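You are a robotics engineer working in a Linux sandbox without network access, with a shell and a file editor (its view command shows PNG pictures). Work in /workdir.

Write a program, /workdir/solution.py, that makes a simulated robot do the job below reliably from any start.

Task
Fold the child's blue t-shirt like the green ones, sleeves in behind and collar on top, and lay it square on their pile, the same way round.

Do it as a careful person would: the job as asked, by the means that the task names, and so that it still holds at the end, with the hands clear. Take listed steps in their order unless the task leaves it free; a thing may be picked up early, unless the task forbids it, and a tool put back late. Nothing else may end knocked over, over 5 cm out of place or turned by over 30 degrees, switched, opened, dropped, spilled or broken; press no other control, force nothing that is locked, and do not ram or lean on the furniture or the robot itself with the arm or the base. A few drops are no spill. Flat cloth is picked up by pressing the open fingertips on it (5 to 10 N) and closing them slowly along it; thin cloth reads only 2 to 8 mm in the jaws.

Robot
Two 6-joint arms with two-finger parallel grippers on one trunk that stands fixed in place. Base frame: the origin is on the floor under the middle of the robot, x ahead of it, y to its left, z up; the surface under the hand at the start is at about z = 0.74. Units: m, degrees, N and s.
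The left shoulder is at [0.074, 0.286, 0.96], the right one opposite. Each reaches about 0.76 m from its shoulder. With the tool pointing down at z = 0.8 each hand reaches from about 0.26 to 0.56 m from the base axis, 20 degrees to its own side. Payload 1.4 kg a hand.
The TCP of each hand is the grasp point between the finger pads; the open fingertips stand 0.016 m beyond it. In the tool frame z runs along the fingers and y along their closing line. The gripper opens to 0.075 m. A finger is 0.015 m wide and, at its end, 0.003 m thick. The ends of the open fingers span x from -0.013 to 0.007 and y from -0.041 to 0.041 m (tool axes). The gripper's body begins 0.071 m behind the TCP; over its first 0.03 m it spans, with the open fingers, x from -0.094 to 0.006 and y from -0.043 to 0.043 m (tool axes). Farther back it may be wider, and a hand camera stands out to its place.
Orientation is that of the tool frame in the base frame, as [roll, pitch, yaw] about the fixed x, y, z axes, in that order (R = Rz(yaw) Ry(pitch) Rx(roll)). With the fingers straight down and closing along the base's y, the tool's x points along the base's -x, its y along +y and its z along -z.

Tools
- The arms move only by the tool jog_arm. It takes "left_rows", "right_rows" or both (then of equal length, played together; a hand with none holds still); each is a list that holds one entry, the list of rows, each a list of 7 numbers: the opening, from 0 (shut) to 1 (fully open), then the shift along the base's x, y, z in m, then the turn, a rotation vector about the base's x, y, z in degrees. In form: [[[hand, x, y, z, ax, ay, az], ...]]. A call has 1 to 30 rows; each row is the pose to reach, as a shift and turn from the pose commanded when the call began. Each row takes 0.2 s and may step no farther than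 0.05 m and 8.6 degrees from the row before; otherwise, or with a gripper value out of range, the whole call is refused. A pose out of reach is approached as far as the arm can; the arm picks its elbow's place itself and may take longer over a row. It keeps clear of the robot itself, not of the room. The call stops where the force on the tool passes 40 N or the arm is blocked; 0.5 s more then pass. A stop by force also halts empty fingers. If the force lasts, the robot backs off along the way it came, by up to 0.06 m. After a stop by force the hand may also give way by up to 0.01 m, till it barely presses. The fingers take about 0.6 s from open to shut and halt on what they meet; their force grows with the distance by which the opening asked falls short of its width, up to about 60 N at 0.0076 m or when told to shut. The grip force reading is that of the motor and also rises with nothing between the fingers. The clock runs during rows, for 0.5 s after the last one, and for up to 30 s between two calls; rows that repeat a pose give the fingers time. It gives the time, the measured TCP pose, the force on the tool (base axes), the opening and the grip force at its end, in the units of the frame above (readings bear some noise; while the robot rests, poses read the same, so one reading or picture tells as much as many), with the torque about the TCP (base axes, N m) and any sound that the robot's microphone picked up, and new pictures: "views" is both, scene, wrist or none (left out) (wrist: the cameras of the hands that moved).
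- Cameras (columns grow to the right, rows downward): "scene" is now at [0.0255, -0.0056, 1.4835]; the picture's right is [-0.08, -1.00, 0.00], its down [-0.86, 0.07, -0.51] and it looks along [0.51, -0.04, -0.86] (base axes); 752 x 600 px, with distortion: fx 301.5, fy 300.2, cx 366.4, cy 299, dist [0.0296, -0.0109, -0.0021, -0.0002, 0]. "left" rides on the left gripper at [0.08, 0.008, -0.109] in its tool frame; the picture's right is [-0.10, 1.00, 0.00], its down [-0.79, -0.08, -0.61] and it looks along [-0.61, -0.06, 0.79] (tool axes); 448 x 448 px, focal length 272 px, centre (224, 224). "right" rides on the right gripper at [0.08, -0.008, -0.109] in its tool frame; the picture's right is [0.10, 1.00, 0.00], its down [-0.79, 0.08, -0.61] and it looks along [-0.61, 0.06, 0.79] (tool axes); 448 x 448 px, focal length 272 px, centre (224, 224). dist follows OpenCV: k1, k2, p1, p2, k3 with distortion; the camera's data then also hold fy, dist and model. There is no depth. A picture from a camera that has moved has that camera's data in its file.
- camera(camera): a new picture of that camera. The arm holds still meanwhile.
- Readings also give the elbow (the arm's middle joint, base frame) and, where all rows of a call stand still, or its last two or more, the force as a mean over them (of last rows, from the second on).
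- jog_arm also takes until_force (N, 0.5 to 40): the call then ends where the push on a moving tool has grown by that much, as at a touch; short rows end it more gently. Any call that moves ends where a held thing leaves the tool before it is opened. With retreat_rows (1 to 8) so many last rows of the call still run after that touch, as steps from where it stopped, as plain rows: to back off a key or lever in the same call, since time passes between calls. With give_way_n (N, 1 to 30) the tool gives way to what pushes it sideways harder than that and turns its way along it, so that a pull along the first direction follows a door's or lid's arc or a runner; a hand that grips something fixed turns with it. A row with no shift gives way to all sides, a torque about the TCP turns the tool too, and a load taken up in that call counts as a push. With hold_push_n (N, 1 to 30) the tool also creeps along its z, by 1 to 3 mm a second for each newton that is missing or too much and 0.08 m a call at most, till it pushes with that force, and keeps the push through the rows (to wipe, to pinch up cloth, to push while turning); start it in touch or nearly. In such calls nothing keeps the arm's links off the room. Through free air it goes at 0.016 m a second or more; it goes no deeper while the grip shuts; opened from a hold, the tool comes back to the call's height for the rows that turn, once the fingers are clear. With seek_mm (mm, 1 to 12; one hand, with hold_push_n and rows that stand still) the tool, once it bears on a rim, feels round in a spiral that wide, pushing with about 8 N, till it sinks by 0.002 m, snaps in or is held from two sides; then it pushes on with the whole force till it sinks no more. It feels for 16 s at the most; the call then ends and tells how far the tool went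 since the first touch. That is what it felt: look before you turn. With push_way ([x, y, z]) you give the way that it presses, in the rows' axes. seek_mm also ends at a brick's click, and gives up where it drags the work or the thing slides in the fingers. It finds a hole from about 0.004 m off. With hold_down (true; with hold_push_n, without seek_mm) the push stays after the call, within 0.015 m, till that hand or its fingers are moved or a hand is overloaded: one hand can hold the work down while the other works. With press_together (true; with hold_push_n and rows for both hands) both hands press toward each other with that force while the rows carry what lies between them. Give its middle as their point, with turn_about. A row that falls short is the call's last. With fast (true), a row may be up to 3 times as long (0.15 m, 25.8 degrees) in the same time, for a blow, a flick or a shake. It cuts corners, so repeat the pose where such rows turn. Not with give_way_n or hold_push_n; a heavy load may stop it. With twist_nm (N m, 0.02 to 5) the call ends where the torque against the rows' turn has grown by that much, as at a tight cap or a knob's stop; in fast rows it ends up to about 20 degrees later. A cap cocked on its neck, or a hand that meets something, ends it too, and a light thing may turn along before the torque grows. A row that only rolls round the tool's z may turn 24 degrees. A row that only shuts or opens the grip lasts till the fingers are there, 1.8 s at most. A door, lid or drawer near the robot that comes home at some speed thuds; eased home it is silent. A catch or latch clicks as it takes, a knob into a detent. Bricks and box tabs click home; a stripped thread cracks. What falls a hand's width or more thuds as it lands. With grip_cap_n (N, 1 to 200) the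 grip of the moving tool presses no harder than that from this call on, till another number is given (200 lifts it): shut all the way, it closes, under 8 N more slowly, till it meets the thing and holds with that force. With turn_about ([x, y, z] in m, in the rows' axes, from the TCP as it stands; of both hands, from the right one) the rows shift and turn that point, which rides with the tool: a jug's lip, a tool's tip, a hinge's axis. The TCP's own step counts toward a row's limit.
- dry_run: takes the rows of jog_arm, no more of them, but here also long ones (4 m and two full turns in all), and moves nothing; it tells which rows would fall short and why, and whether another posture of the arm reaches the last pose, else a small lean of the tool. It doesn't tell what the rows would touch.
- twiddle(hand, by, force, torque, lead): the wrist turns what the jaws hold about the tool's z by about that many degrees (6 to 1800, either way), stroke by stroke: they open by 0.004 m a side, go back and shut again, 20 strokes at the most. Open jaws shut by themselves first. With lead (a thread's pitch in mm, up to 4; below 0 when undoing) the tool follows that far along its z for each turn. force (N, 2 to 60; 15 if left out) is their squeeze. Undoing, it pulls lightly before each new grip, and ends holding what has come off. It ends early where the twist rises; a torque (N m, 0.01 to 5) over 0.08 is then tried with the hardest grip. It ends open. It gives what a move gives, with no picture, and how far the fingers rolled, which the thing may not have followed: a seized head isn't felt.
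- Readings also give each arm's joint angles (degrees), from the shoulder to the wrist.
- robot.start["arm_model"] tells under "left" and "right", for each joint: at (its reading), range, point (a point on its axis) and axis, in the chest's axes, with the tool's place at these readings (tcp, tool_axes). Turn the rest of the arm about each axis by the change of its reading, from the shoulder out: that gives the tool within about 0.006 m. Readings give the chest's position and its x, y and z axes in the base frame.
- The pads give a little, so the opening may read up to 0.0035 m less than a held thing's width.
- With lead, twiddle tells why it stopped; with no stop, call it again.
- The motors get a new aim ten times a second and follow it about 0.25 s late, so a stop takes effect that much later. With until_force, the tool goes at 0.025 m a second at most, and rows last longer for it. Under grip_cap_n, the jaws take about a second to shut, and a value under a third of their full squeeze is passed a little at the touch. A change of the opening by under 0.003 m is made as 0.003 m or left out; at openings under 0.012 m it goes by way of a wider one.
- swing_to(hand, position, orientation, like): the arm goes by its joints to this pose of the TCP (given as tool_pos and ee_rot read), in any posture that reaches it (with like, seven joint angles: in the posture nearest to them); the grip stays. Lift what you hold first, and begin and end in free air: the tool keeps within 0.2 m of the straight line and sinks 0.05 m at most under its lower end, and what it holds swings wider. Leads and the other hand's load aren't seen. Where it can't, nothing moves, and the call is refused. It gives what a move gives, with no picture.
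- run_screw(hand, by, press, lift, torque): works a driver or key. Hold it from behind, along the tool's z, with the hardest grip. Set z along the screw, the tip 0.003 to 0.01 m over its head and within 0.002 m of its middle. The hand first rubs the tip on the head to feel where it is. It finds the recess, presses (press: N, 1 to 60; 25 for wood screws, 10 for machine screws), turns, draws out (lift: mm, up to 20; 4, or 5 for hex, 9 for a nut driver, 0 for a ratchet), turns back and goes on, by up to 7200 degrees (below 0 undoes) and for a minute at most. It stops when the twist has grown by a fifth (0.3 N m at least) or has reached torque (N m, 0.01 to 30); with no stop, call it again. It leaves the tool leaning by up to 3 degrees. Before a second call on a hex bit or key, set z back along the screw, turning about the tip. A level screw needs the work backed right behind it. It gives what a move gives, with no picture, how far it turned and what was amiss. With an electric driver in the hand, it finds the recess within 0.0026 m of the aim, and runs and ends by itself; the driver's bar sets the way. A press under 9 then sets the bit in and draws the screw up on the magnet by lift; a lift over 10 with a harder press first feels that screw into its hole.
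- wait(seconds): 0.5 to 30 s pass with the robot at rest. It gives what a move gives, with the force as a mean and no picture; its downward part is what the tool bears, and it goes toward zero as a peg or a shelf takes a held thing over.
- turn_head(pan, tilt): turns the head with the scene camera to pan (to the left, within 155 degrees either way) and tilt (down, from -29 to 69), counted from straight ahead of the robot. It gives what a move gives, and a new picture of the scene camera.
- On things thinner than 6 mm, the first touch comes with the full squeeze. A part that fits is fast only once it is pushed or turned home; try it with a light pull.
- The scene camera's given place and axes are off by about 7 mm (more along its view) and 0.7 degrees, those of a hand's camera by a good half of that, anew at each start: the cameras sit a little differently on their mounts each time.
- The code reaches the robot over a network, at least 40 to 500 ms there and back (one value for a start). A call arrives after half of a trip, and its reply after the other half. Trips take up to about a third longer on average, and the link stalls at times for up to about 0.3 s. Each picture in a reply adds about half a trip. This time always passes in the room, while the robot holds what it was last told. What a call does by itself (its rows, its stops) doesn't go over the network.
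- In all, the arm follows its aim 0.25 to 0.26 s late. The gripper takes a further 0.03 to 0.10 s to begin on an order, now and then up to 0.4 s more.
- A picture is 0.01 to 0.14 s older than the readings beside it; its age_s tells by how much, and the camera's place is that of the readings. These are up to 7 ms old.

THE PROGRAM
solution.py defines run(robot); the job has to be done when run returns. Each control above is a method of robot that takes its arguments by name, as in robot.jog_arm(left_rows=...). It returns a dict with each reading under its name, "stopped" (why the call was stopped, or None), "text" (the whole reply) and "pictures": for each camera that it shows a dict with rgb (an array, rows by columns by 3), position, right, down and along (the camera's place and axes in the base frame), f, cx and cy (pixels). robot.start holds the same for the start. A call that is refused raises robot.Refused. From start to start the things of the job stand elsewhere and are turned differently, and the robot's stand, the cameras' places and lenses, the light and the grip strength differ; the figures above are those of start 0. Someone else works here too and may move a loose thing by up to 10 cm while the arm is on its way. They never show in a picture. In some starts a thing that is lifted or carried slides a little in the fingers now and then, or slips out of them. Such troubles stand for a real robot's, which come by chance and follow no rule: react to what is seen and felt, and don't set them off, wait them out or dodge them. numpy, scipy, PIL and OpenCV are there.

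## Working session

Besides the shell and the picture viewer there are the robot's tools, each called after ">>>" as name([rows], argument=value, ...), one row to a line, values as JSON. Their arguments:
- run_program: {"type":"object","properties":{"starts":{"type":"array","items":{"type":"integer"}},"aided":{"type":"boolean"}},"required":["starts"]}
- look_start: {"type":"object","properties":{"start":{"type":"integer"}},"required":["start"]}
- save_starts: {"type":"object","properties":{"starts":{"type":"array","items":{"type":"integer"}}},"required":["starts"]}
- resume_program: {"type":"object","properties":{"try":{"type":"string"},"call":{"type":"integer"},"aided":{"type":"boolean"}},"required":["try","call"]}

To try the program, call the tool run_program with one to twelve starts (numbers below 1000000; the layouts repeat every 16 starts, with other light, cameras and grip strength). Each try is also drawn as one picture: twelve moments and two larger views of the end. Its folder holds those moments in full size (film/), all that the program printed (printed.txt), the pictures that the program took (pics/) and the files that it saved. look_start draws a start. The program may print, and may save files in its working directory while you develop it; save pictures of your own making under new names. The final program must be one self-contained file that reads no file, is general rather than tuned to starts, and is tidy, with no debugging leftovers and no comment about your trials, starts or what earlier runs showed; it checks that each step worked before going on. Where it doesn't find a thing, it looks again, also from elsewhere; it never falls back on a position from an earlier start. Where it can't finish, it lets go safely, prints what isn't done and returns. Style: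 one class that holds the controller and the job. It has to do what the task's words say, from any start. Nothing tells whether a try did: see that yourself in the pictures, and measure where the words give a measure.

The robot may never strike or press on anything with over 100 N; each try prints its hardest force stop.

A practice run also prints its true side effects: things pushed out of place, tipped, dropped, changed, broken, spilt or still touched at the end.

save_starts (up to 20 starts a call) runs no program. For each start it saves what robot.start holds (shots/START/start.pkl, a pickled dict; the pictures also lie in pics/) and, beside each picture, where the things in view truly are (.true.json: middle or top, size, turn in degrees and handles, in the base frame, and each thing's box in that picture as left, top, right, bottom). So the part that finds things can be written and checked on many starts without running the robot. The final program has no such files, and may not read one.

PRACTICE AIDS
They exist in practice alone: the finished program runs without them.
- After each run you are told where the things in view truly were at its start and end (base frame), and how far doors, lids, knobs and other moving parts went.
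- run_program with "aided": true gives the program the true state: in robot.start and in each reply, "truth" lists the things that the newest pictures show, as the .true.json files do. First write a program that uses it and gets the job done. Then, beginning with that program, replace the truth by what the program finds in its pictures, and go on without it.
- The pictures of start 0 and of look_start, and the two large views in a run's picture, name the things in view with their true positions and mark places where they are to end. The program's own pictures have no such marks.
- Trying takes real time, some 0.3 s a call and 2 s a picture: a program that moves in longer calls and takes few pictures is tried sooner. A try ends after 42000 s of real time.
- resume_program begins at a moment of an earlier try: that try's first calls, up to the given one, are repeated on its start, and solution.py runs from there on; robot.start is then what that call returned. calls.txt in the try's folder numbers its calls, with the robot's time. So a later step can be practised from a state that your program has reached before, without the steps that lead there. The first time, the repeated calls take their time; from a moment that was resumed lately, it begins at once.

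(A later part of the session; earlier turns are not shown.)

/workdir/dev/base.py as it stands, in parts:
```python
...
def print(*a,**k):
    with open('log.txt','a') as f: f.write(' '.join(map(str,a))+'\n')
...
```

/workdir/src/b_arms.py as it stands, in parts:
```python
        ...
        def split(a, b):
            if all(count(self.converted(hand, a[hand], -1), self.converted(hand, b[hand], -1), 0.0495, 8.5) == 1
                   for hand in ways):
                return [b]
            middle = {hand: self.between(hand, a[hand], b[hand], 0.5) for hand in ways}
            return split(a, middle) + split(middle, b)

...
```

```bash
cd /workdir; cat > dev/shear.py <<'E'
"""per push: tip height at its end and the shear of the greens"""
import sys,glob,re,ast,numpy as np
for run in sys.argv[1:]:
  for d in sorted(glob.glob(f'/workdir/runs/{run}_*')):
    calls=[]; pend=None; last=None
    for l in open(d+'/log.txt'):
        if l.startswith('push_pile<'):
            m=re.search(r't=(\S+).*\|(\w) \[(.*?)\] e\[(.*?)\] F\[(.*?)\]',l); calls.append((float(m[1]),m[2],*[np.array(m[k].split(),float) for k in(3,4,5)],'STOP' in l))
        elif l.startswith('PUSH_PILE'):
            if len(calls)>=3: pend=calls[-3:]
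            calls=[]
        elif m:=re.match(r'\s+pic(\d+) truth (\[\[.*?\]\]) \S+ \S+ (.*)',l):
            G=ast.literal_eval(m[3]); sh=None
            if len(G)==2: sh=np.round([*(np.subtract(G[0][0],G[1][0])*1e3),G[0][1]-G[1][1]]).astype(int)
            if pend:
                a,b,_=pend; print(d[-12:],m[1],a[1],a[2][:2],'->',b[2],'e0',a[3][2],'e',b[3],'F',b[4],'STOP'*b[5],'shear',last,'->',sh); pend=None
            if sh is not None: last=sh
E
python dev/shear.py 052 053 054 058
```

```text
052_start118 61 r [0.328 0.11 ] -> [ 0.466 -0.287  0.751] e0 1.0 e [ 0.  4. -1.] F [-1.  0.  0.]  shear [ 2 -4  2] -> [2 2 1]
052_start118 179 r [0.334 0.137] -> [ 0.469 -0.195  0.751] e0 3.0 e [ 1.  4. -1.] F [ 5.  3. -2.]  shear [2 2 1] -> [ 2 -8  1]
052_start118 181 r [ 0.277 -0.382] -> [ 0.381 -0.275  0.752] e0 1.0 e [-4. -2.  0.] F [-1.  0.  1.]  shear [ 2 -8  1] -> None
052_start118 183 r [ 0.32 -0.09] -> [ 0.536 -0.167  0.76 ] e0 3.0 e [-3.  6.  8.] F [-11.  -2.   4.]  shear [ 2 -8  1] -> None
052_start118 185 r [ 0.444 -0.174] -> [ 0.568 -0.363  0.759] e0 3.0 e [2. 5. 7.] F [-3.  1.  4.]  shear [ 2 -8  1] -> None
052_start121 58 l [ 0.372 -0.131] -> [0.376 0.287 0.751] e0 4.0 e [ 1. -4. -1.] F [ 3. -3. -3.]  shear [ 0 -5  3] -> [-2 -3  0]
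052_start121 94 r [0.362 0.146] -> [ 0.429 -0.275  0.751] e0 4.0 e [ 0.  4. -1.] F [0. 0. 1.]  shear [-2 -3  0] -> [ 1 -3 -1]
052_start121 97 r [ 0.217 -0.493] -> [ 0.39  -0.185  0.753] e0 0.0 e [ 1. -1.  1.] F [-6. -1. 13.]  shear [ 1 -3 -1] -> [ 8 -2 -5]
052_start121 99 r [ 0.43  -0.423] -> [ 0.467 -0.31   0.769] e0 1.0 e [22. -5. 17.] F [ 0. -3.  5.]  shear [ 8 -2 -5] -> None
052_start121 173 r [0.339 0.091] -> [ 0.528 -0.28   0.754] e0 2.0 e [5. 5. 2.] F [0. 1. 1.]  shear [-3 -2 -5] -> [ 1 -4 -3]
052_start121 176 r [ 0.446 -0.215] -> [ 0.406 -0.369  0.749] e0 1.0 e [ 4.  5. -3.] F [-1.  0.  1.]  shear [ 1 -4 -3] -> [ 1 -2 -3]
052_start123 62 r [0.364 0.081] -> [ 0.413 -0.284  0.75 ] e0 4.0 e [ 0.  3. -2.] F [2. 1. 0.]  shear [ 1 -4  2] -> [-4 -5  5]
052_start123 143 r [0.35  0.089] -> [ 0.415 -0.371  0.75 ] e0 3.0 e [-2.  1. -2.] F [ 0.  2. -1.]  shear [-3 -5  5] -> [-6 -7  5]
052_start124 118 r [0.34  0.112] -> [ 0.512 -0.331  0.754] e0 1.0 e [0. 4. 2.] F [ 4.  1. -2.]  shear [ 2 -9  3] -> [-1 -2  1]
052_start124 120 r [ 0.296 -0.14 ] -> [ 0.484 -0.398  0.759] e0 2.0 e [0. 6. 7.] F [-5.  1.  2.]  shear [-1 -2  1] -> [-10   0   1]
052_start124 122 r [ 0.296 -0.591] -> [ 0.329 -0.355  0.752] e0 4.0 e [ 1. -5.  0.] F [ 0. -1.  3.]  shear [-10   0   1] -> [-2  4 -1]
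052_start124 124 r [ 0.483 -0.472] -> [ 0.442 -0.416  0.75 ] e0 1.0 e [ 0. -7. -2.] F [ 6. -5. -1.]  shear [-2  4 -1] -> [0 4 0]
052_start124 126 r [ 0.435 -0.173] -> [ 0.569 -0.334  0.755] e0 3.0 e [0. 5. 3.] F [-11.   0.   2.]  shear [0 4 0] -> [ 5 -6 -4]
052_start124 128 r [ 0.454 -0.562] -> [ 0.512 -0.489  0.755] e0 5.0 e [-1. -8.  3.] F [-4.  1.  1.]  shear [ 5 -6 -4] -> [ 7 -5 -1]
052_start124 130 r [ 0.455 -0.532] -> [ 0.478 -0.471  0.753] e0 4.0 e [-2. -8.  1.] F [-2.  0.  1.]  shear [ 7 -5 -1] -> [ 7 -8 -1]
052_start124 132 r [ 0.495 -0.242] -> [ 0.496 -0.354  0.753] e0 4.0 e [2. 3. 1.] F [-2.  1.  1.]  shear [ 7 -8 -1] -> [ 7 -7 -1]
052_start124 135 r [ 0.452 -0.596] -> [ 0.522 -0.509  0.751] e0 2.0 e [-2. -5. -1.] F [-6.  2.  1.]  shear [ 7 -7 -1] -> [ 9 -4  2]
052_start124 137 r [ 0.531 -0.283] -> [ 0.552 -0.373  0.758] e0 9.0 e [0. 7. 6.] F [0. 2. 1.]  shear [ 9 -4  2] -> [ 7 -8 -1]
052_start124 139 r [ 0.558 -0.343] -> [ 0.551 -0.409  0.759] e0 5.0 e [0. 8. 7.] F [-8.  2.  1.]  shear [ 7 -8 -1] -> [ 5 -4 -2]
052_start124 141 r [ 0.359 -0.576] -> [ 0.431 -0.489  0.754] e0 3.0 e [-6.  0.  2.] F [-2.  0. -1.]  shear [ 5 -4 -2] -> [ 4 -5  0]
052_start125 148 r [0.316 0.116] -> [ 0.443 -0.155  0.749] e0 3.0 e [-2.  2. -3.] F [ 1.  1. -1.]  shear [2 0 3] -> None
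052_start125 150 r [ 0.538 -0.379] -> [ 0.53  -0.245  0.749] e0 2.0 e [ 4. -3. -3.] F [13. -1. -2.]  shear [2 0 3] -> None
052_start125 152 r [ 0.372 -0.355] -> [ 0.429 -0.315  0.751] e0 2.0 e [-2. -3. -1.] F [-2. -2.  0.]  shear [2 0 3] -> None
052_start125 154 r [ 0.357 -0.098] -> [ 0.489 -0.126  0.755] e0 2.0 e [-2.  4.  3.] F [-3. -1.  1.]  shear [2 0 3] -> None
052_start125 156 r [ 0.395 -0.164] -> [ 0.444 -0.211  0.755] e0 1.0 e [-1.  3.  3.] F [-2.  1.  1.]  shear [2 0 3] -> None
052_start125 158 r [ 0.584 -0.403] -> [ 0.527 -0.348  0.75 ] e0 0.0 e [ 4. -5. -2.] F [13. -3. -2.]  shear [2 0 3] -> None
052_start125 160 r [ 0.553 -0.388] -> [ 0.504 -0.328  0.749] e0 0.0 e [ 3. -5. -3.] F [11. -4. -2.]  shear [2 0 3] -> None
052_start126 85 r [0.369 0.105] -> [ 0.366 -0.286  0.751] e0 2.0 e [ 0.  5. -1.] F [ 2.  1. -1.]  shear [ 1 -9  3] -> [ 0 -4  2]
052_start126 133 r [0.366 0.122] -> [ 0.398 -0.371  0.751] e0 2.0 e [-1.  4. -1.] F [-1.  2.  0.]  shear [ 0 -4  2] -> [ -2 -11   2]
052_start126 135 r [ 0.591 -0.405] -> [ 0.529 -0.406  0.756] e0 2.0 e [ 9. -1.  4.] F [13. -2.  0.]  shear [ -2 -11   2] -> [ -5 -11   3]
052_start127 80 r [0.376 0.108] -> [ 0.378 -0.283  0.75 ] e0 3.0 e [ 0.  7. -2.] F [1. 2. 1.]  shear [ 2 -6  2] -> [ 1 -3  3]
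052_start127 183 r [0.39  0.146] -> [ 0.452 -0.375  0.753] e0 0.0 e [2. 9. 1.] F [ 1.  0. -2.]  shear [ 1 -3  3] -> [ 0 -7 -1]
052_start127 185 r [ 0.364 -0.354] -> [ 0.365 -0.42   0.756] e0 2.0 e [7. 6. 4.] F [4. 2. 0.]  shear [ 0 -7 -1] -> [  0 -12  -1]
052_start127 187 r [ 0.292 -0.566] -> [ 0.382 -0.578  0.752] e0 2.0 e [-2.  1.  0.] F [-2.  1.  1.]  shear [  0 -12  -1] -> [  0 -13  -1]
052_start127 189 r [ 0.457 -0.645] -> [ 0.439 -0.559  0.749] e0 4.0 e [ 1. -2. -3.] F [ 6. -6. -1.]  shear [  0 -13  -1] -> [-1 -2 -1]
052_start129 68 r [ 0.36  -0.214] -> [ 0.446 -0.551  0.758] e0 1.0 e [3. 3. 6.] F [-2.  3.  2.]  shear [1 1 3] -> [  2 -16  -2]
052_start129 70 r [ 0.38  -0.528] -> [ 0.412 -0.632  0.759] e0 1.0 e [ 3. -1.  7.] F [-2.  3.  3.]  shear [  2 -16  -2] -> [  2 -15  -2]
052_start131 165 r [0.33  0.097] -> [ 0.5   -0.216  0.754] e0 0.0 e [1. 7. 2.] F [ 6.  4. -2.]  shear [ 1 -5  3] -> [1 1 3]
052_start131 167 r [ 0.446 -0.459] -> [ 0.509 -0.343  0.753] e0 1.0 e [ 3. -7.  1.] F [-6.  1.  1.]  shear [1 1 3] -> None
052_start131 169 r [ 0.435 -0.125] -> [ 0.534 -0.254  0.751] e0 2.0 e [ 2.  5. -1.] F [-12.  -3.   2.]  shear [1 1 3] -> [3 5 0]
052_start131 171 r [ 0.387 -0.473] -> [ 0.431 -0.34   0.749] e0 1.0 e [-4. -3. -3.] F [ 0. -1. -1.]  shear [3 5 0] -> None
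052_start131 173 r [ 0.514 -0.402] -> [ 0.542 -0.337  0.753] e0 3.0 e [ 0. -4.  1.] F [-10.   2.   2.]  shear [3 5 0] -> None
052_start131 175 r [ 0.478 -0.085] -> [ 0.493 -0.214  0.748] e0 0.0 e [ 1.  6. -4.] F [ 7.  5. -2.]  shear [3 5 0] -> [3 5 1]
052_start131 177 r [ 0.51  -0.456] -> [ 0.542 -0.383  0.755] e0 2.0 e [ 2. -7.  3.] F [ 2. -1.  2.]  shear [3 5 1] -> None
052_start131 179 r [ 0.444 -0.155] -> [ 0.458 -0.229  0.749] e0 2.0 e [-1.  4. -3.] F [-5. -1.  0.]  shear [3 5 1] -> [ 0 -2  1]
052_start145 176 r [ 0.581 -0.249] -> [ 0.388 -0.535  0.751] e0 1.0 e [ 5. -1. -1.] F [ 4. -3.  0.]  shear [2 1 3] -> [-2 -3 -1]
052_start145 179 r [ 0.319 -0.311] -> [ 0.236 -0.56   0.753] e0 1.0 e [4. 1. 1.] F [ 4. -2. -1.]  shear [-2 -3 -1] -> [-11  -1   0]
052_start145 182 r [ 0.283 -0.764] -> [ 0.23  -0.716  0.754] e0 2.0 e [ 4. -5.  2.] F [-6. 14.  2.]  shear [-11  -1   0] -> [-12   0  -1]
052_start149 179 l [0.351 0.429] -> [0.29  0.177 0.748] e0 -1.0 e [-2. 16. -4.] F [ 0.  1. -2.] STOP shear [ 0 -5  3] -> None
054_start150 57 r [0.328 0.096] -> [ 0.419 -0.215  0.75 ] e0 2.0 e [-2.  3. -3.] F [ 0.  2. -2.]  shear [ 2 -4  2] -> [ 1 -6  2]
054_start150 59 r [ 0.412 -0.19 ] -> [ 0.495 -0.362  0.761] e0 3.0 e [0. 5. 8.] F [-1.  3.  4.]  shear [ 1 -6  2] -> [  1 -18  -2]
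054_start150 61 r [ 0.474 -0.32 ] -> [ 0.484 -0.374  0.755] e0 4.0 e [0. 4. 2.] F [-2.  2.  2.]  shear [  1 -18  -2] -> [  2 -20  -1]
054_start150 63 r [ 0.461 -0.621] -> [ 0.423 -0.5    0.751] e0 3.0 e [ 0. -5. -2.] F [ 1. -2. -1.]  shear [  2 -20  -1] -> [ 2 -3 -3]
054_start150 65 r [ 0.458 -0.281] -> [ 0.458 -0.353  0.753] e0 3.0 e [1. 6. 0.] F [-4.  3.  1.]  shear [ 2 -3 -3] -> [ 1 -5 -3]
054_start150 67 r [ 0.438 -0.596] -> [ 0.42  -0.493  0.751] e0 2.0 e [-2. -5. -2.] F [-5.  1.  1.]  shear [ 1 -5 -3] -> [ 3  5 -3]
054_start151 66 r [0.34  0.102] -> [ 0.46  -0.256  0.75 ] e0 3.0 e [-2.  4. -3.] F [ 2.  1. -1.]  shear [ 1 -3  3] -> [  1 -10   1]
054_start153 64 r [0.363 0.099] -> [ 0.426 -0.275  0.76 ] e0 3.0 e [0. 6. 7.] F [-2.  2.  5.]  shear [ 0 -5  3] -> [ 0 -9  2]
054_start156 65 r [0.374 0.107] -> [ 0.385 -0.286  0.751] e0 2.0 e [ 0.  5. -2.] F [ 1.  1. -2.]  shear [ 2 -9  3] -> [ 0 -4  2]
054_start157 79 r [0.34  0.056] -> [ 0.421 -0.29   0.75 ] e0 1.0 e [ 1.  0. -3.] F [ 1.  1. -1.]  shear [1 0 2] -> [ 1 -2  3]
054_start160 72 r [0.384 0.112] -> [ 0.377 -0.286  0.752] e0 1.0 e [-1.  4. -1.] F [ 3.  3. -1.]  shear [ 1 -9  2] -> [ 1 -2  3]
054_start160 110 r [0.34  0.111] -> [ 0.466 -0.409  0.755] e0 3.0 e [0. 2. 2.] F [-3.  1.  2.]  shear [ 1 -3  3] -> [ -1 -10   1]
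054_start163 59 r [0.352 0.149] -> [ 0.346 -0.129  0.75 ] e0 2.0 e [-3.  2. -3.] F [ 1.  2. -2.]  shear [-1 -6  3] -> None
054_start163 61 r [ 0.397 -0.061] -> [ 0.546 -0.214  0.755] e0 2.0 e [0. 5. 2.] F [-6. -1.  1.]  shear [-1 -6  3] -> [-4 -5  2]
054_start163 63 r [ 0.552 -0.191] -> [ 0.57  -0.292  0.752] e0 2.0 e [ 1.  4. -1.] F [-1.  1.  0.]  shear [-4 -5  2] -> [-2 -1  3]
054_start163 65 r [ 0.436 -0.512] -> [ 0.471 -0.408  0.75 ] e0 3.0 e [-2. -4. -3.] F [ 0. -1.  0.]  shear [-2 -1  3] -> None
054_start164 72 r [0.309 0.106] -> [0.305 0.016 0.75 ] e0 1.0 e [-3.  5. -3.] F [1. 3. 0.]  shear [ 2 -3  3] -> None
054_start164 74 r [0.346 0.056] -> [ 0.455 -0.196  0.75 ] e0 1.0 e [-2.  5. -3.] F [ 2.  3. -1.]  shear [ 2 -3  3] -> [-1 -9  3]
054_start164 76 r [ 0.459 -0.168] -> [ 0.491 -0.249  0.755] e0 2.0 e [1. 5. 2.] F [-2.  1.  0.]  shear [-1 -9  3] -> [ 0 -3  3]
054_start164 78 r [ 0.412 -0.496] -> [ 0.386 -0.392  0.751] e0 3.0 e [-1. -3. -2.] F [ 4. -4. -2.]  shear [ 0 -3  3] -> [2 1 0]
054_start164 80 r [ 0.415 -0.45 ] -> [ 0.432 -0.382  0.751] e0 2.0 e [-2. -4. -2.] F [ 5. -4. -2.]  shear [2 1 0] -> [2 1 0]
058_start200 63 r [0.362 0.131] -> [ 0.463 -0.394  0.753] e0 4.0 e [1. 5. 0.] F [-1.  1.  1.]  shear [ 2 -1  2] -> [-1 -9  3]
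058_start200 65 r [ 0.498 -0.36 ] -> [ 0.531 -0.47   0.759] e0 2.0 e [3. 6. 6.] F [-4.  2.  2.]  shear [-1 -9  3] -> [0 0 2]
058_start200 67 r [ 0.374 -0.687] -> [ 0.371 -0.607  0.75 ] e0 2.0 e [-3. -4. -3.] F [-1. -1.  1.]  shear [0 0 2] -> [ 1 -4 -1]
058_start200 69 r [ 0.413 -0.672] -> [ 0.454 -0.586  0.75 ] e0 4.0 e [-2. -5. -3.] F [ 2. -2. -1.]  shear [ 1 -4 -1] -> [1 2 0]
058_start202 63 l [0.356 0.174] -> [0.323 0.075 0.762] e0 1.0 e [3. 2. 9.] F [-2.  5. 13.]  shear [ 0 -6  2] -> None
058_start202 65 r [0.359 0.117] -> [ 0.439 -0.359  0.754] e0 3.0 e [1. 2. 1.] F [0. 1. 1.]  shear [ 0 -6  2] -> [-2 -5  2]
058_start204 57 r [0.356 0.131] -> [ 0.376 -0.285  0.749] e0 0.0 e [ 2.  5. -4.] F [ 1.  2. -1.]  shear [ 2 -9  3] -> [ 0 -2  3]
058_start205 61 l [ 0.374 -0.1  ] -> [0.389 0.287 0.75 ] e0 3.0 e [ 0. -3. -3.] F [ 1. -1. -1.]  shear [1 1 3] -> [1 1 0]
058_start208 63 r [0.381 0.149] -> [ 0.43  -0.386  0.758] e0 3.0 e [0. 2. 5.] F [-1.  2.  2.]  shear [ 1 -9  2] -> [2 0 2]
058_start208 65 r [ 0.467 -0.333] -> [ 0.509 -0.395  0.76 ] e0 2.0 e [1. 2. 7.] F [-2.  1.  2.]  shear [2 0 2] -> [  0 -10   2]
058_start209 78 r [ 0.351 -0.199] -> [ 0.526 -0.587  0.764] e0 2.0 e [ 4.  0. 11.] F [0. 1. 3.]  shear [2 1 3] -> [ 11 -56 -10]
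058_start209 80 r [ 0.492 -0.492] -> [ 0.521 -0.596  0.759] e0 2.0 e [4. 2. 6.] F [-6.  6.  4.]  shear [ 11 -56 -10] -> None
058_start211 68 r [0.309 0.052] -> [ 0.351 -0.064  0.754] e0 7.0 e [-2.  6.  1.] F [ 2.  5. -2.]  shear [ 1 -5  3] -> None
058_start211 70 r [ 0.375 -0.021] -> [ 0.518 -0.22   0.761] e0 7.0 e [-1.  8.  8.] F [-9. -2.  2.]  shear [ 1 -5  3] -> None
058_start211 72 r [ 0.519 -0.162] -> [ 0.558 -0.265  0.762] e0 5.0 e [1. 8. 9.] F [-1.  1.  0.]  shear [ 1 -5  3] -> [  3 -24  -3]
058_start211 74 r [ 0.538 -0.203] -> [ 0.561 -0.296  0.762] e0 7.0 e [2. 7. 9.] F [-12.   0.   2.]  shear [  3 -24  -3] -> [  0 -22  -5]
058_start211 76 r [ 0.429 -0.488] -> [ 0.428 -0.394  0.755] e0 8.0 e [ 0. -2.  2.] F [ 2. -2.  0.]  shear [  0 -22  -5] -> None
058_start211 80 r [ 0.504 -0.167] -> [ 0.483 -0.283  0.758] e0 7.0 e [0. 7. 5.] F [-7. -2.  2.]  shear [  0 -22  -5] -> [  3 -14  -9]
058_start212 72 r [0.339 0.121] -> [ 0.445 -0.293  0.751] e0 4.0 e [-3.  3. -2.] F [ 0.  1. -1.]  shear [ 1 -1  3] -> [ -1 -10   3]
058_start213 74 l [0.354 0.201] -> [0.548 0.509 0.757] e0 3.0 e [ 2. -3.  4.] F [-3. -1.  2.]  shear [-3 -4  2] -> [6 2 0]
058_start214 61 r [0.32  0.151] -> [0.311 0.003 0.756] e0 6.0 e [-1.  5.  3.] F [-4. -6.  1.]  shear [ 2 -4  2] -> None
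058_start214 63 r [0.357 0.059] -> [ 0.512 -0.304  0.762] e0 4.0 e [4. 6. 9.] F [-5.  1.  3.]  shear [ 2 -4  2] -> [ -3 -19  -7]
058_start214 65 r [ 0.527 -0.252] -> [ 0.543 -0.32   0.762] e0 7.0 e [2. 4. 9.] F [-2.  0.  1.]  shear [ -3 -19  -7] -> [ -2 -15  -7]
058_start229 73 l [0.411 0.165] -> [0.585 0.389 0.753] e0 1.0 e [-1. -5.  0.] F [-14.  -2.   2.]  shear [ 1 -3  3] -> [7 1 3]
058_start229 75 l [0.516 0.355] -> [0.479 0.515 0.753] e0 4.0 e [ 1. -1.  0.] F [ 5.  1. -1.]  shear [7 1 3] -> [6 4 2]
```

```bash
cd /workdir; cat dev/turns.py; python dev/turns.py 058 | cut -c1-200
```

```text
"""turns.py RUN starts: one line a turn"""
import sys,glob,re,ast; import numpy as np
for d in sorted(glob.glob(f'/workdir/runs/{sys.argv[1]}_*')):
    if len(sys.argv)>2 and d.split('start')[-1] not in sys.argv[2:]: continue
    print('==',d[-12:]); o=''; nf=0; op=0; T=''
    for l in open(d+'/log.txt'):
        if m:=re.match(r'\s+plan (\[.*?\]) (\[.*?\]) (\w+) (\[.*?\]) (\[.*\])',l):
            if m[3]=='True': o+=f" x{nf} {np.round(np.array((m[1][1:-1]+' '+m[2][1:-1]).split(),float)*100).astype(int).tolist()} "+''.join('hhssn'[k] for k in ast.literal_eval(m[4]))+str([round(x*100) for x in ast.literal_eval(m[5])])
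            else: nf+=1
        if m:=re.match(r'\s+pic(\d+) truth \[\[.*?\]\] (\S+)',l):
            if not o: o=f'p{m[1]} open {m[2]}'; 
        if m:=re.match(r'(\w+)<(\w+) t=(\S+)',l):
            W=[float(x) for x in re.findall(r' w(\d+\.\d)',l)]; T=m[3]
            if m[1] in('pinch','hang','drag_in') and max(W)<12: o+=f' {m[1][0]}{m[2][:6] if m[2] not in ("hang","turn_over") else ""}{W}'
            if m[1] in('lay_away','lay_turned'): o+=' '+m[1][4:]
            if m[1] in('slide_pile','push_pile') and m[1] not in o: o+=' '+m[1]
            if 'STOP' in l: o+=' STOP'
        if l.startswith('FIT_FLAT'): o+=' ['+re.findall(r'\d+\.\d+',l)[-1][:4]+']'
        if l.startswith(('TURN_OVER','ATTEMPT')): print(T,o.replace(', ',','),'->',*l.split()[l[0]=='T':]); o=''; nf=0
== 058_start200
126.9 p1 open 0.24 x0 [46,-1,63,-21] ns[4,4] p[2.7,0.9] h[2.7,0.9] away -> None
168.2 p27 open 0.83 x0 [28,8,40,-19] hh[1,1] p[2.7,2.4] h[2.7,2.4] turned turned -> turned
198.1 p31 open 0.48 x0 [61,-5,34,-8] hh[1,2] p[3.3,2.7] h[3.0,2.7] away -> laid
231.4 p35 open 0.92 [2.01] x0 [45,19,40,-23] ss[6,0] p[3.3,3.6] h[3.0,3.6] away -> None
265.2 p38 open 0.68 x0 [45,21,40,-8] hh[1,1] p[2.7,3.0] h[2.7,3.0] away -> laid
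520.4 p42 open 0.97 [0.80] pfold_o[2.7] pfold_o[2.4] pfold_o[3.0] pfold_o[2.4] pfold_c[2.7,4.8] slide_pile pdraw_o[6.6,8.7] push_pile -> ATTEMPT 0.8622885881958461
== 058_start202
105.0 p1 open 0.24 x0 [37,-1,51,-24] ns[5,4] p[2.5,3.9] h[2.5,2.4] away -> None
142.8 p27 open 0.85 x0 [28,5,41,-22] hh[0,1] p[2.7,4.4] h[2.7,2.7] turned turned -> turned
169.3 p31 open 0.45 x0 [62,1,33,-8] hh[2,4] p[2.6,2.7] h[2.5,2.6] away -> laid
195.2 p35 open 0.82 [1.85] x0 [47,18,49,-20] ss[5,8] p[4.1,3.2] h[2.5,3.1] away -> None
225.5 p38 open 0.66 x0 [43,16,44,-14] hh[0,1] p[2.9,2.6] h[2.1,2.6] away -> laid
413.9 p42 open 0.93 [0.81] pfold_o[2.3] pfold_o[2.2] pfold_o[2.9] pfold_o[4.1] pfold_c[2.6,3.7] slide_pile pdraw_o[7.9,7.8] push_pile -> ATTEMPT 0.88615555
== 058_start204
97.7 p1 open 0.24 x0 [36,8,55,-8] ns[5,4] p[4.0,2.5] h[3.6,2.5] away -> None
132.5 p27 open 0.84 x0 [28,6,42,-21] hh[0,1] p[4.7,2.9] h[2.9,2.9] turned turned -> turned
157.4 p31 open 0.49 x0 [62,-3,32,-6] hh[2,3] p[3.6,2.2] h[3.2,2.2] away -> laid
284.5 p35 open 0.91 [0.68] pfold_o[3.2] pfold_o[1.8] pfold_o[2.2] pfold_o[2.5] pfold_c[2.9,4.3] slide_pile pdraw_o[7.9,7.6] -> ATTEMPT None
339.2 p54 open 0.29 push_pile pdrag_i[1.4] dg[1.4] -> None
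368.3 p60 open 0.25 x0 [39,8,54,-18] sn[6,6] p[5.0,5.0] h[4.7,5.0] away -> None
393.7 p63 open 0.49 x0 [55,20,72,-15] hn[9,6] p[2.2,3.2] h[2.2,3.2] away -> None
418.7 p66 open 0.59 x0 [54,15,73,-20] hn[5,6] p[2.5,1.8] h[2.5,1.4] away -> None
451.0 p69 open 0.42 x0 [57,22,48,-4] hs[8,1] p[3.2,2.2] h[3.2,2.2] away -> None
475.7 p72 open 0.65 x0 [48,14,67,-22] hs[8,2] p[3.6,3.2] h[3.2,3.2] away -> None
510.8 p75 open 0.67 x0 [44,20,38,-8] hh[2,1] p[2.2,2.5] h[2.2,2.9] turned turned -> turned
536.8 p79 open 0.43 x0 [59,-4,35,-8] sh[3,1] p[4.3,4.7] h[4.3,4.0] away -> laid
566.8 p83 open 0.6 [6.81] x0 [63,22,38,-10] ss[10,0] p[1.4,2.9] h[1.1,2.9] away -> None
== 058_start205
113.1 p1 open 0.24 slide_pile x0 [34,29,50,11] ss[9,3] p[2.7,3.2] h[2.5,3.2] away -> None
139.4 p29 open 0.68 x0 [65,24,37,9] hs[1,1] p[2.5,2.0] h[2.5,2.0] away -> None
166.3 p32 open 0.98 x2 [31,5,69,-7] ss[9,10] p[2.5,2.5] h[2.5,2.5] away -> None
195.7 p35 open 0.64 x0 [45,15,43,-16] hh[1,1] p[2.5,3.0] h[2.2,3.0] away -> laid
329.0 p39 open 0.95 [0.86] pfold_o[2.5] pfold_o[2.2] pfold_o[2.5] pfold_o[2.7] pfold_c[2.7,3.5] slide_pile pdraw_o[7.5,9.2] -> ATTEMPT None
382.8 p58 open 0.28 push_pile pdrag_i[2.5] dg[2.2] -> None
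408.3 p64 open 0.34 x0 [56,19,49,-11] ns[6,1] p[2.0,2.7] h[2.0,2.5] away -> None
448.7 p67 open 0.84 x0 [28,10,39,-18] hh[0,0] p[2.7,3.0] h[2.7,3.0] turned turned -> turned
473.8 p71 open 0.48 x0 [61,-2,34,-7] hh[1,1] p[3.2,2.7] h[3.2,2.5] away -> laid
498.1 p75 open 0.89 [2.52] x0 [47,18,39,-21] ss[4,1] p[3.0,2.7] h[3.0,2.7] away -> None
531.6 p78 open 0.66 x0 [45,22,40,-8] hh[1,2] p[2.5,2.7] h[2.5,2.7] away -> laid
621.6 p82 open 0.95 [0.60] pfold_o[3.0] pfold_o[2.2] pfold_o[3.2] pfold_o[3.0] pfold_c[2.2,3.5] -> ATTEMPT None
== 058_start208
93.0 p1 open 0.24 x0 [43,11,54,-13] ns[4,4] p[5.3,3.0] h[2.7,2.9] away -> None
128.2 p27 open 0.83 x0 [29,7,41,-20] hh[0,0] p[2.5,2.9] h[2.5,2.9] turned turned -> turned
158.2 p31 open 0.44 x0 [62,-3,32,-7] hh[1,3] p[4.3,3.2] h[4.2,3.1] away -> laid
182.5 p35 open 0.86 [1.95] x0 [46,18,48,-18] ss[6,4] p[4.2,5.6] h[4.0,3.4] away -> None
210.4 p38 open 0.61 x0 [45,15,46,-15] hh[0,0] p[2.3,2.6] h[2.2,2.5] away -> laid
395.4 p42 open 0.94 [0.72] pfold_o[2.3] pfold_o[4.6] pfold_o[2.2] pfold_o[2.7] pfold_c[2.5,3.2] slide_pile pdraw_o[7.8,8.2] push_pile -> ATTEMPT 0.66638356
== 058_start209
111.3 p1 open 0.24 x0 [47,-15,43,-41] ns[5,3] p[2.3,3.2] h[2.3,3.1] away -> None
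147.1 p30 open 0.79 x0 [40,-11,72,-32] ss[8,1] p[2.5,2.5] h[2.5,2.3] away -> None
193.3 p34 open 0.63 x0 [38,-15,51,-41] hh[1,2] p[2.9,3.1] h[2.9,2.9] turned turned -> turned
226.4 p39 open 0.43 x0 [37,-6,62,-13] hh[1,4] p[3.1,2.0] h[2.2,2.0] away -> laid
265.6 p44 open 0.91 [1.50] x0 [36,-14,56,-53] ss[7,2] p[2.3,3.1] h[2.2,2.9] away -> None
300.7 p48 open 0.7 x0 [35,-16,49,-41] hh[1,2] p[2.5,2.5] h[2.5,2.5] away -> laid
429.9 p53 open 0.94 [0.61] pfold_o[2.7] pfold_o[2.5] pfold_o[3.6] pfold_o[3.1] pfold_c[5.2,3.1] slide_pile pdraw_o[7.7,8.5] -> ATTEMPT None
513.6 p74 open 0.26 push_pile pdrag_i[6.5] dg[4.1] dg[4.0] -> None
569.1 p83 open 0.29 slide_pile x0 [50,-5,60,-35] ss[2,17] p[2.3,0.0] -> None
== 058_start211
102.4 p1 open 0.24 slide_pile x0 [40,20,55,1] ns[4,5] p[2.6,3.2] h[2.6,3.2] away -> None
129.0 p29 open 0.6 x0 [52,11,40,-11] sh[6,0] p[3.8,2.9] h[3.5,2.9] away -> None
146.6 p32 open 0.75 x1 [43,-18,71,-15] hh[0,3] -> None
172.2 p34 open 0.75 x0 [76,13,30,12] ss[8,1] p[1.6,2.2] h[1.6,1.9] away -> None
206.6 p37 open 0.73 x0 [35,13,39,-17] hh[0,1] p[2.9,3.2] h[2.6,3.2] turned turned -> turned
235.0 p41 open 0.47 x0 [62,-4,32,-7] hh[1,3] p[2.9,6.1] h[2.6,3.5] away -> laid
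497.9 p45 open 0.94 [0.92] pfold_o[3.2] pfold_o[2.9] pfold_o[2.6] pfold_o[2.2] pfold_c[0.0,2.6] pfold_c[3.8,3.5] slide_pile pdraw_o[8.3,6.7] push_pile -> ATTEMPT None
539.4 p77 open 0.28 push_pile pdrag_i[7.0] dg[6.4] -> None
559.4 p83 open 0.28 x0 [36,3,60,-18] hn[0,10] p[2.6,0.0] -> None
587.1 p86 open 0.29 x0 [42,8,56,-19] sn[1,10] p[5.4,4.5] h[5.1,4.2] away -> None
== 058_start212
105.8 p1 open 0.24 slide_pile x0 [41,21,55,1] ns[4,5] p[3.8,3.8] h[3.6,3.6] away -> None
134.2 p29 open 0.6 x0 [55,20,40,-12] sh[1,0] p[2.9,2.4] h[2.9,2.4] away -> None
163.5 p32 open 0.97 x1 [44,-22,73,-17] hh[1,2] p[4.6,3.6] h[4.1,3.6] away -> laid
191.9 p36 open 0.81 [1.27] x0 [36,10,41,-19] ns[6,1] p[3.1,2.9] h[2.9,2.9] away -> None
225.6 p39 open 0.87 x0 [30,8,40,-16] hh[1,2] p[2.4,3.1] h[2.2,2.9] away -> laid
255.1 p43 open 0.88 [1.20] x0 [40,18,37,-18] ss[6,5] p[4.6,3.8] h[4.1,3.6] away -> None
284.7 p46 open 0.91 x0 [37,16,36,-15] hh[0,1] p[2.2,2.4] h[1.9,2.4] away -> laid
415.1 p50 open 0.93 [0.60] pfold_o[2.2] pfold_o[3.8] pfold_o[2.9] pfold_o[3.8] pfold_c[1.9,2.9] slide_pile pdraw_o[7.9,8.4] -> ATTEMPT None
470.6 p69 open 0.29 push_pile pdrag_i[7.4] dg[6.7] -> None
497.4 p75 open 0.3 x0 [42,7,58,-18] ss[1,15] p[3.6,3.6] h[2.4,2.2] away -> None
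525.8 p78 open 0.57 x0 [42,3,48,-24] hh[1,2] p[1.9,3.6] h[1.9,3.4] away -> laid
558.9 p82 open 0.82 [1.49] x0 [38,18,31,-6] sn[5,5] p[4.1,3.1] h[3.8,2.4] away -> None
588.5 p85 open 0.81 x0 [39,18,31,-6] hh[1,3] p[3.4,2.4] h[3.4,2.4] away -> laid
== 058_start213
159.4 p1 open 0.24 slide_pile x0 [43,51,34,24] sn[4,4] p[3.2,2.6] h[3.1,2.5] away -> None
187.4 p35 open 0.75 x0 [56,42,33,26] hh[3,0] p[2.8,2.3] h[2.5,2.3] away -> laid
218.2 p39 open 0.74 [1.22] x0 [37,34,32,11] ns[3,3] p[2.2,3.8] h[2.2,3.7] away -> None
249.6 p42 open 0.77 x0 [31,11,66,1] hs[1,1] p[2.9,3.7] h[2.8,3.6] away -> None
277.5 p45 open 0.89 x0 [31,25,67,-3] ss[2,4] p[3.0,4.1] h[3.0,3.8] away -> None
311.9 p48 open 0.73 x0 [47,40,34,11] hh[1,0] p[4.2,2.8] h[2.8,2.8] away -> laid
436.3 p52 open 0.95 [0.55] pfold_o[1.7] pfold_o[1.9] pfold_o[3.1] pfold_o[3.2] pfold_c[2.2,3.0] slide_pile pdraw_o[7.6,8.6] -> ATTEMPT None
493.1 p71 open 0.28 push_pile pdrag_i[2.5] dg[2.4] -> None
523.2 p77 open 0.26 x0 [54,36,38,10] nh[8,9] p[1.0,4.3] h[0.6,4.1] -> None
549.8 p80 open 0.26 x0 [49,29,54,-4] nh[4,10] p[1.9,4.7] h[1.8,4.4] away -> None
579.7 p83 open 0.68 x0 [57,38,36,15] sh[1,2] p[3.4,2.8] h[3.1,2.8] away -> None
== 058_start214
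87.6 p1 open 0.24 x0 [38,-10,63,-12] ss[9,4] p[2.9,4.0] h[2.5,2.5] -> None
115.8 p27 open 0.27 x0 [57,17,63,-13] hs[1,3] p[4.0,1.8] h[3.6,1.8] away -> None
141.7 p30 open 0.71 x0 [72,25,40,12] hs[2,1] p[3.2,2.9] h[3.2,2.9] away -> None
167.8 p33 open 0.88 x0 [34,4,72,-4] ss[10,9] p[2.2,2.9] h[2.2,2.9] away -> None
196.9 p36 open 0.6 x0 [46,12,47,-18] hh[1,0] p[2.2,3.2] h[2.2,3.2] away -> laid
400.3 p40 open 0.94 [0.62] pfold_o[2.2] pfold_o[3.2] pfold_o[2.2] pfold_o[3.2] pfold_c[3.2,4.3] slide_pile pdraw_o[8.3,6.5] push_pile -> ATTEMPT None
424.3 p66 open 0.27 pdrag_i[5.8] dg[5.4] -> None
456.7 p70 open 0.28 x0 [41,12,51,-18] hn[9,2] p[5.8,2.9] h[5.0,2.9] away -> None
484.8 p73 open 0.48 x0 [56,19,55,-15] hs[1,1] p[2.5,2.5] h[2.2,2.2] away -> None
510.4 p76 open 0.95 x2 [34,3,74,-17] ss[10,1] p[2.2,3.2] h[2.2,3.2] away -> None
551.0 p79 open 0.7 x0 [45,20,39,-9] hh[0,1] p[2.9,4.7] h[2.9,4.3] turned turned -> turned
576.7 p83 open 0.39 x0 [60,-1,34,-6] hh[2,2] p[2.5,3.2] h[2.5,3.2] away -> laid
== 058_start225
132.5 p1 open 0.24 x0 [48,-15,42,-41] ns[5,3] p[2.5,3.1] h[2.5,2.8] away -> None
177.4 p30 open 0.8 x0 [29,-32,51,-48] hh[1,1] p[2.5,3.1] h[2.2,3.1] turned turned -> turned
218.3 p35 open 0.45 x0 [37,-8,63,-15] hs[1,8] p[1.9,1.9] h[1.9,1.5] away -> None
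256.2 p39 open 0.69 x0 [58,1,36,-23] hs[1,2] p[2.5,2.2] h[2.5,2.2] away -> None
294.8 p43 open 0.86 x0 [61,-2,34,-10] hh[3,2] p[2.2,2.5] h[1.9,2.2] away -> laid
338.7 p48 open 0.83 [1.37] x0 [42,-11,34,-38] sn[6,5] p[3.1,2.2] h[3.1,2.2] away -> None
380.3 p52 open 0.6 x0 [43,-7,36,-34] hh[3,1] p[2.5,3.1] h[2.5,3.1] away -> None
412.3 p56 open 0.88 x0 [63,-4,30,-14] hs[3,1] p[0.0,2.2] -> None
455.4 p60 open 0.88 x0 [63,-5,39,-13] hs[3,10] p[2.2,2.8] h[2.2,2.8] away -> None
498.2 p64 open 0.76 x0 [63,-4,36,-14] hh[1,1] p[2.2,2.8] h[2.2,2.8] away -> laid
539.9 p69 open 0.83 [1.24] x0 [40,-10,31,-31] sn[6,4] p[3.4,1.9] h[3.1,1.9] away -> None
580.1 p73 open 0.75 x8 [30,-27,50,-43] hs[4,4] p[3.1,3.4] h[2.8,3.4] away -> None
== 058_start229
165.0 p1 open 0.24 slide_pile x2 [45,48,31,25] sn[2,4] p[3.2,3.2] h[3.2,3.2] away -> None
193.8 p37 open 0.76 x0 [74,28,47,1] ss[2,0] p[2.5,6.8] h[2.5,6.5] away -> None
222.6 p40 open 0.57 x0 [57,38,44,12] hh[2,1] p[4.0,2.5] h[3.6,2.5] away -> laid
252.8 p44 open 0.87 [1.10] x0 [37,32,34,2] ns[6,0] p[5.4,2.9] h[2.2,2.9] away -> None
286.5 p47 open 0.85 x0 [36,39,36,9] hh[0,1] p[2.9,2.9] h[2.9,2.9] away -> laid
401.9 p51 open 0.95 [0.45] pfold_o[2.5] pfold_o[3.2] pfold_o[2.9] pfold_o[2.5] pfold_c[4.0,3.2] slide_pile pdraw_o[6.1,6.8] -> ATTEMPT None
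479.0 p70 open 0.29 push_pile pdrag_i[4.0] dg[4.0] -> None
506.9 p78 open 0.29 x0 [54,36,44,5] nh[10,1] p[1.8,3.2] h[1.8,3.2] away -> None
535.3 p81 open 0.49 x0 [39,6,65,-4] hs[4,1] p[3.2,4.0] h[3.2,3.6] away -> None
563.8 p84 open 0.48 x2 [33,11,65,0] ss[1,2] p[2.9,3.2] h[2.9,2.9] away -> None
```

```bash
cd /workdir; cat dev/viz.py | head -40; python dev/viz.py 5 360 $(for n in 030 035 039 043 048 052 056 064 069 073; do echo "runs/058_start225/p$n*"; done)
```

```text
import numpy as np, cv2, pickle, json
def project(cam,P):
    d=np.asarray(P,float)-cam['position']
    z=d@np.array(cam['along']); x=d@np.array(cam['right'])/z; y=d@np.array(cam['down'])/z
    if 'dist' in cam:
        k1,k2,p1,p2,k3=cam['dist']; r2=np.minimum(x*x+y*y,4); g=1+k1*r2+k2*r2**2+k3*r2**3
        x,y=x*g+2*p1*x*y+p2*(r2+2*x*x),y*g+p1*(r2+2*y*y)+2*p2*x*y
    return np.stack([cam['cx']+cam['f']*x,cam['cy']+cam.get('fy',cam['f'])*y],-1)
def top(cam,z=0.742,res=0.002,xr=(-0.1,1.0),yr=(-0.9,0.8)):
    X,Y=np.meshgrid(np.arange(xr[1],xr[0],-res),np.arange(yr[1],yr[0],-res),indexing='ij')
    uv=project(cam,np.stack([X,Y,np.full_like(X,z)],-1)).astype(np.float32)
    return cv2.remap(np.ascontiguousarray(cam['rgb']),uv[...,0],uv[...,1],cv2.INTER_CUBIC), (lambda p:(int(round((yr[1]-p[1])/res)),int(round((xr[1]-p[0])/res))))
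def load(png):
    c=json.load(open(png[:-4]+'.json')); c['rgb']=cv2.imread(png)[...,::-1]; return c
def sheet(ims,n,path):
    h=max(i.shape[0] for i in ims); w=max(i.shape[1] for i in ims)
    W=np.zeros((h*((len(ims)+n-1)//n),w*n,3),np.uint8)
    for k,i in enumerate(ims): W[k//n*h:k//n*h+i.shape[0],k%n*w:k%n*w+i.shape[1]]=i
    cv2.imwrite(path,W[...,::-1])
COL=[(255,0,0),(255,140,0),(0,200,0),(0,255,255),(255,0,255)]
def keys(c):
    for t in c.get('truth',[]):
        if 'blue' in t['name']: return np.array(t['own_corners']+[t['neck']])
    return []
def show(f,mode='raw',size=400,crop=None,zoom=None):
    c=pickle.load(open(f,'rb')); K=keys(c)
    if mode=='top':
        if zoom:
            w=float(zoom); b=[t for t in c['truth'] if 'blue' in t['name']][0]; x,y=b['centre'][:2]
            im,px=top(c,z=b['centre'][2],res=w/size,xr=(x-w/2,x+w/2-1e-6),yr=(y-w/2,y+w/2-1e-6)); im=im.copy()
        else: im,px=top(c,res=0.75/size,xr=(0.15,0.9),yr=(-0.35,0.4) if crop is None else crop); im=im.copy()
        for k,col in zip(K,COL): cv2.circle(im,px(k),3,col,-1)
    else:
        im=np.ascontiguousarray(c['rgb']); o=np.zeros(2)
        if 'dist' in c:
            x0,y0,w=crop or (176,40,400); im=im[y0:y0+w,x0:x0+w]; o=np.array([x0,y0])
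        k_=size/im.shape[0]; im=cv2.resize(im,None,fx=k_,fy=k_,interpolation=cv2.INTER_CUBIC)
        for k,col in zip(K,COL): cv2.circle(im,tuple(((project(c,k)-o)*k_).astype(int).tolist()),3,col,-1)
        for h,t in c.get('tips',{}).items(): cv2.drawMarker(im,tuple(np.clip((project(c,t)-o)*k_,-1e4,1e4).astype(int).tolist()),(255,255,0),0,8)
    cv2.putText(im,f.split('/')[-2][-7:]+' '+f.split('/')[-1][:-4],(3,12),0,.42,(255,0,0),1)
```

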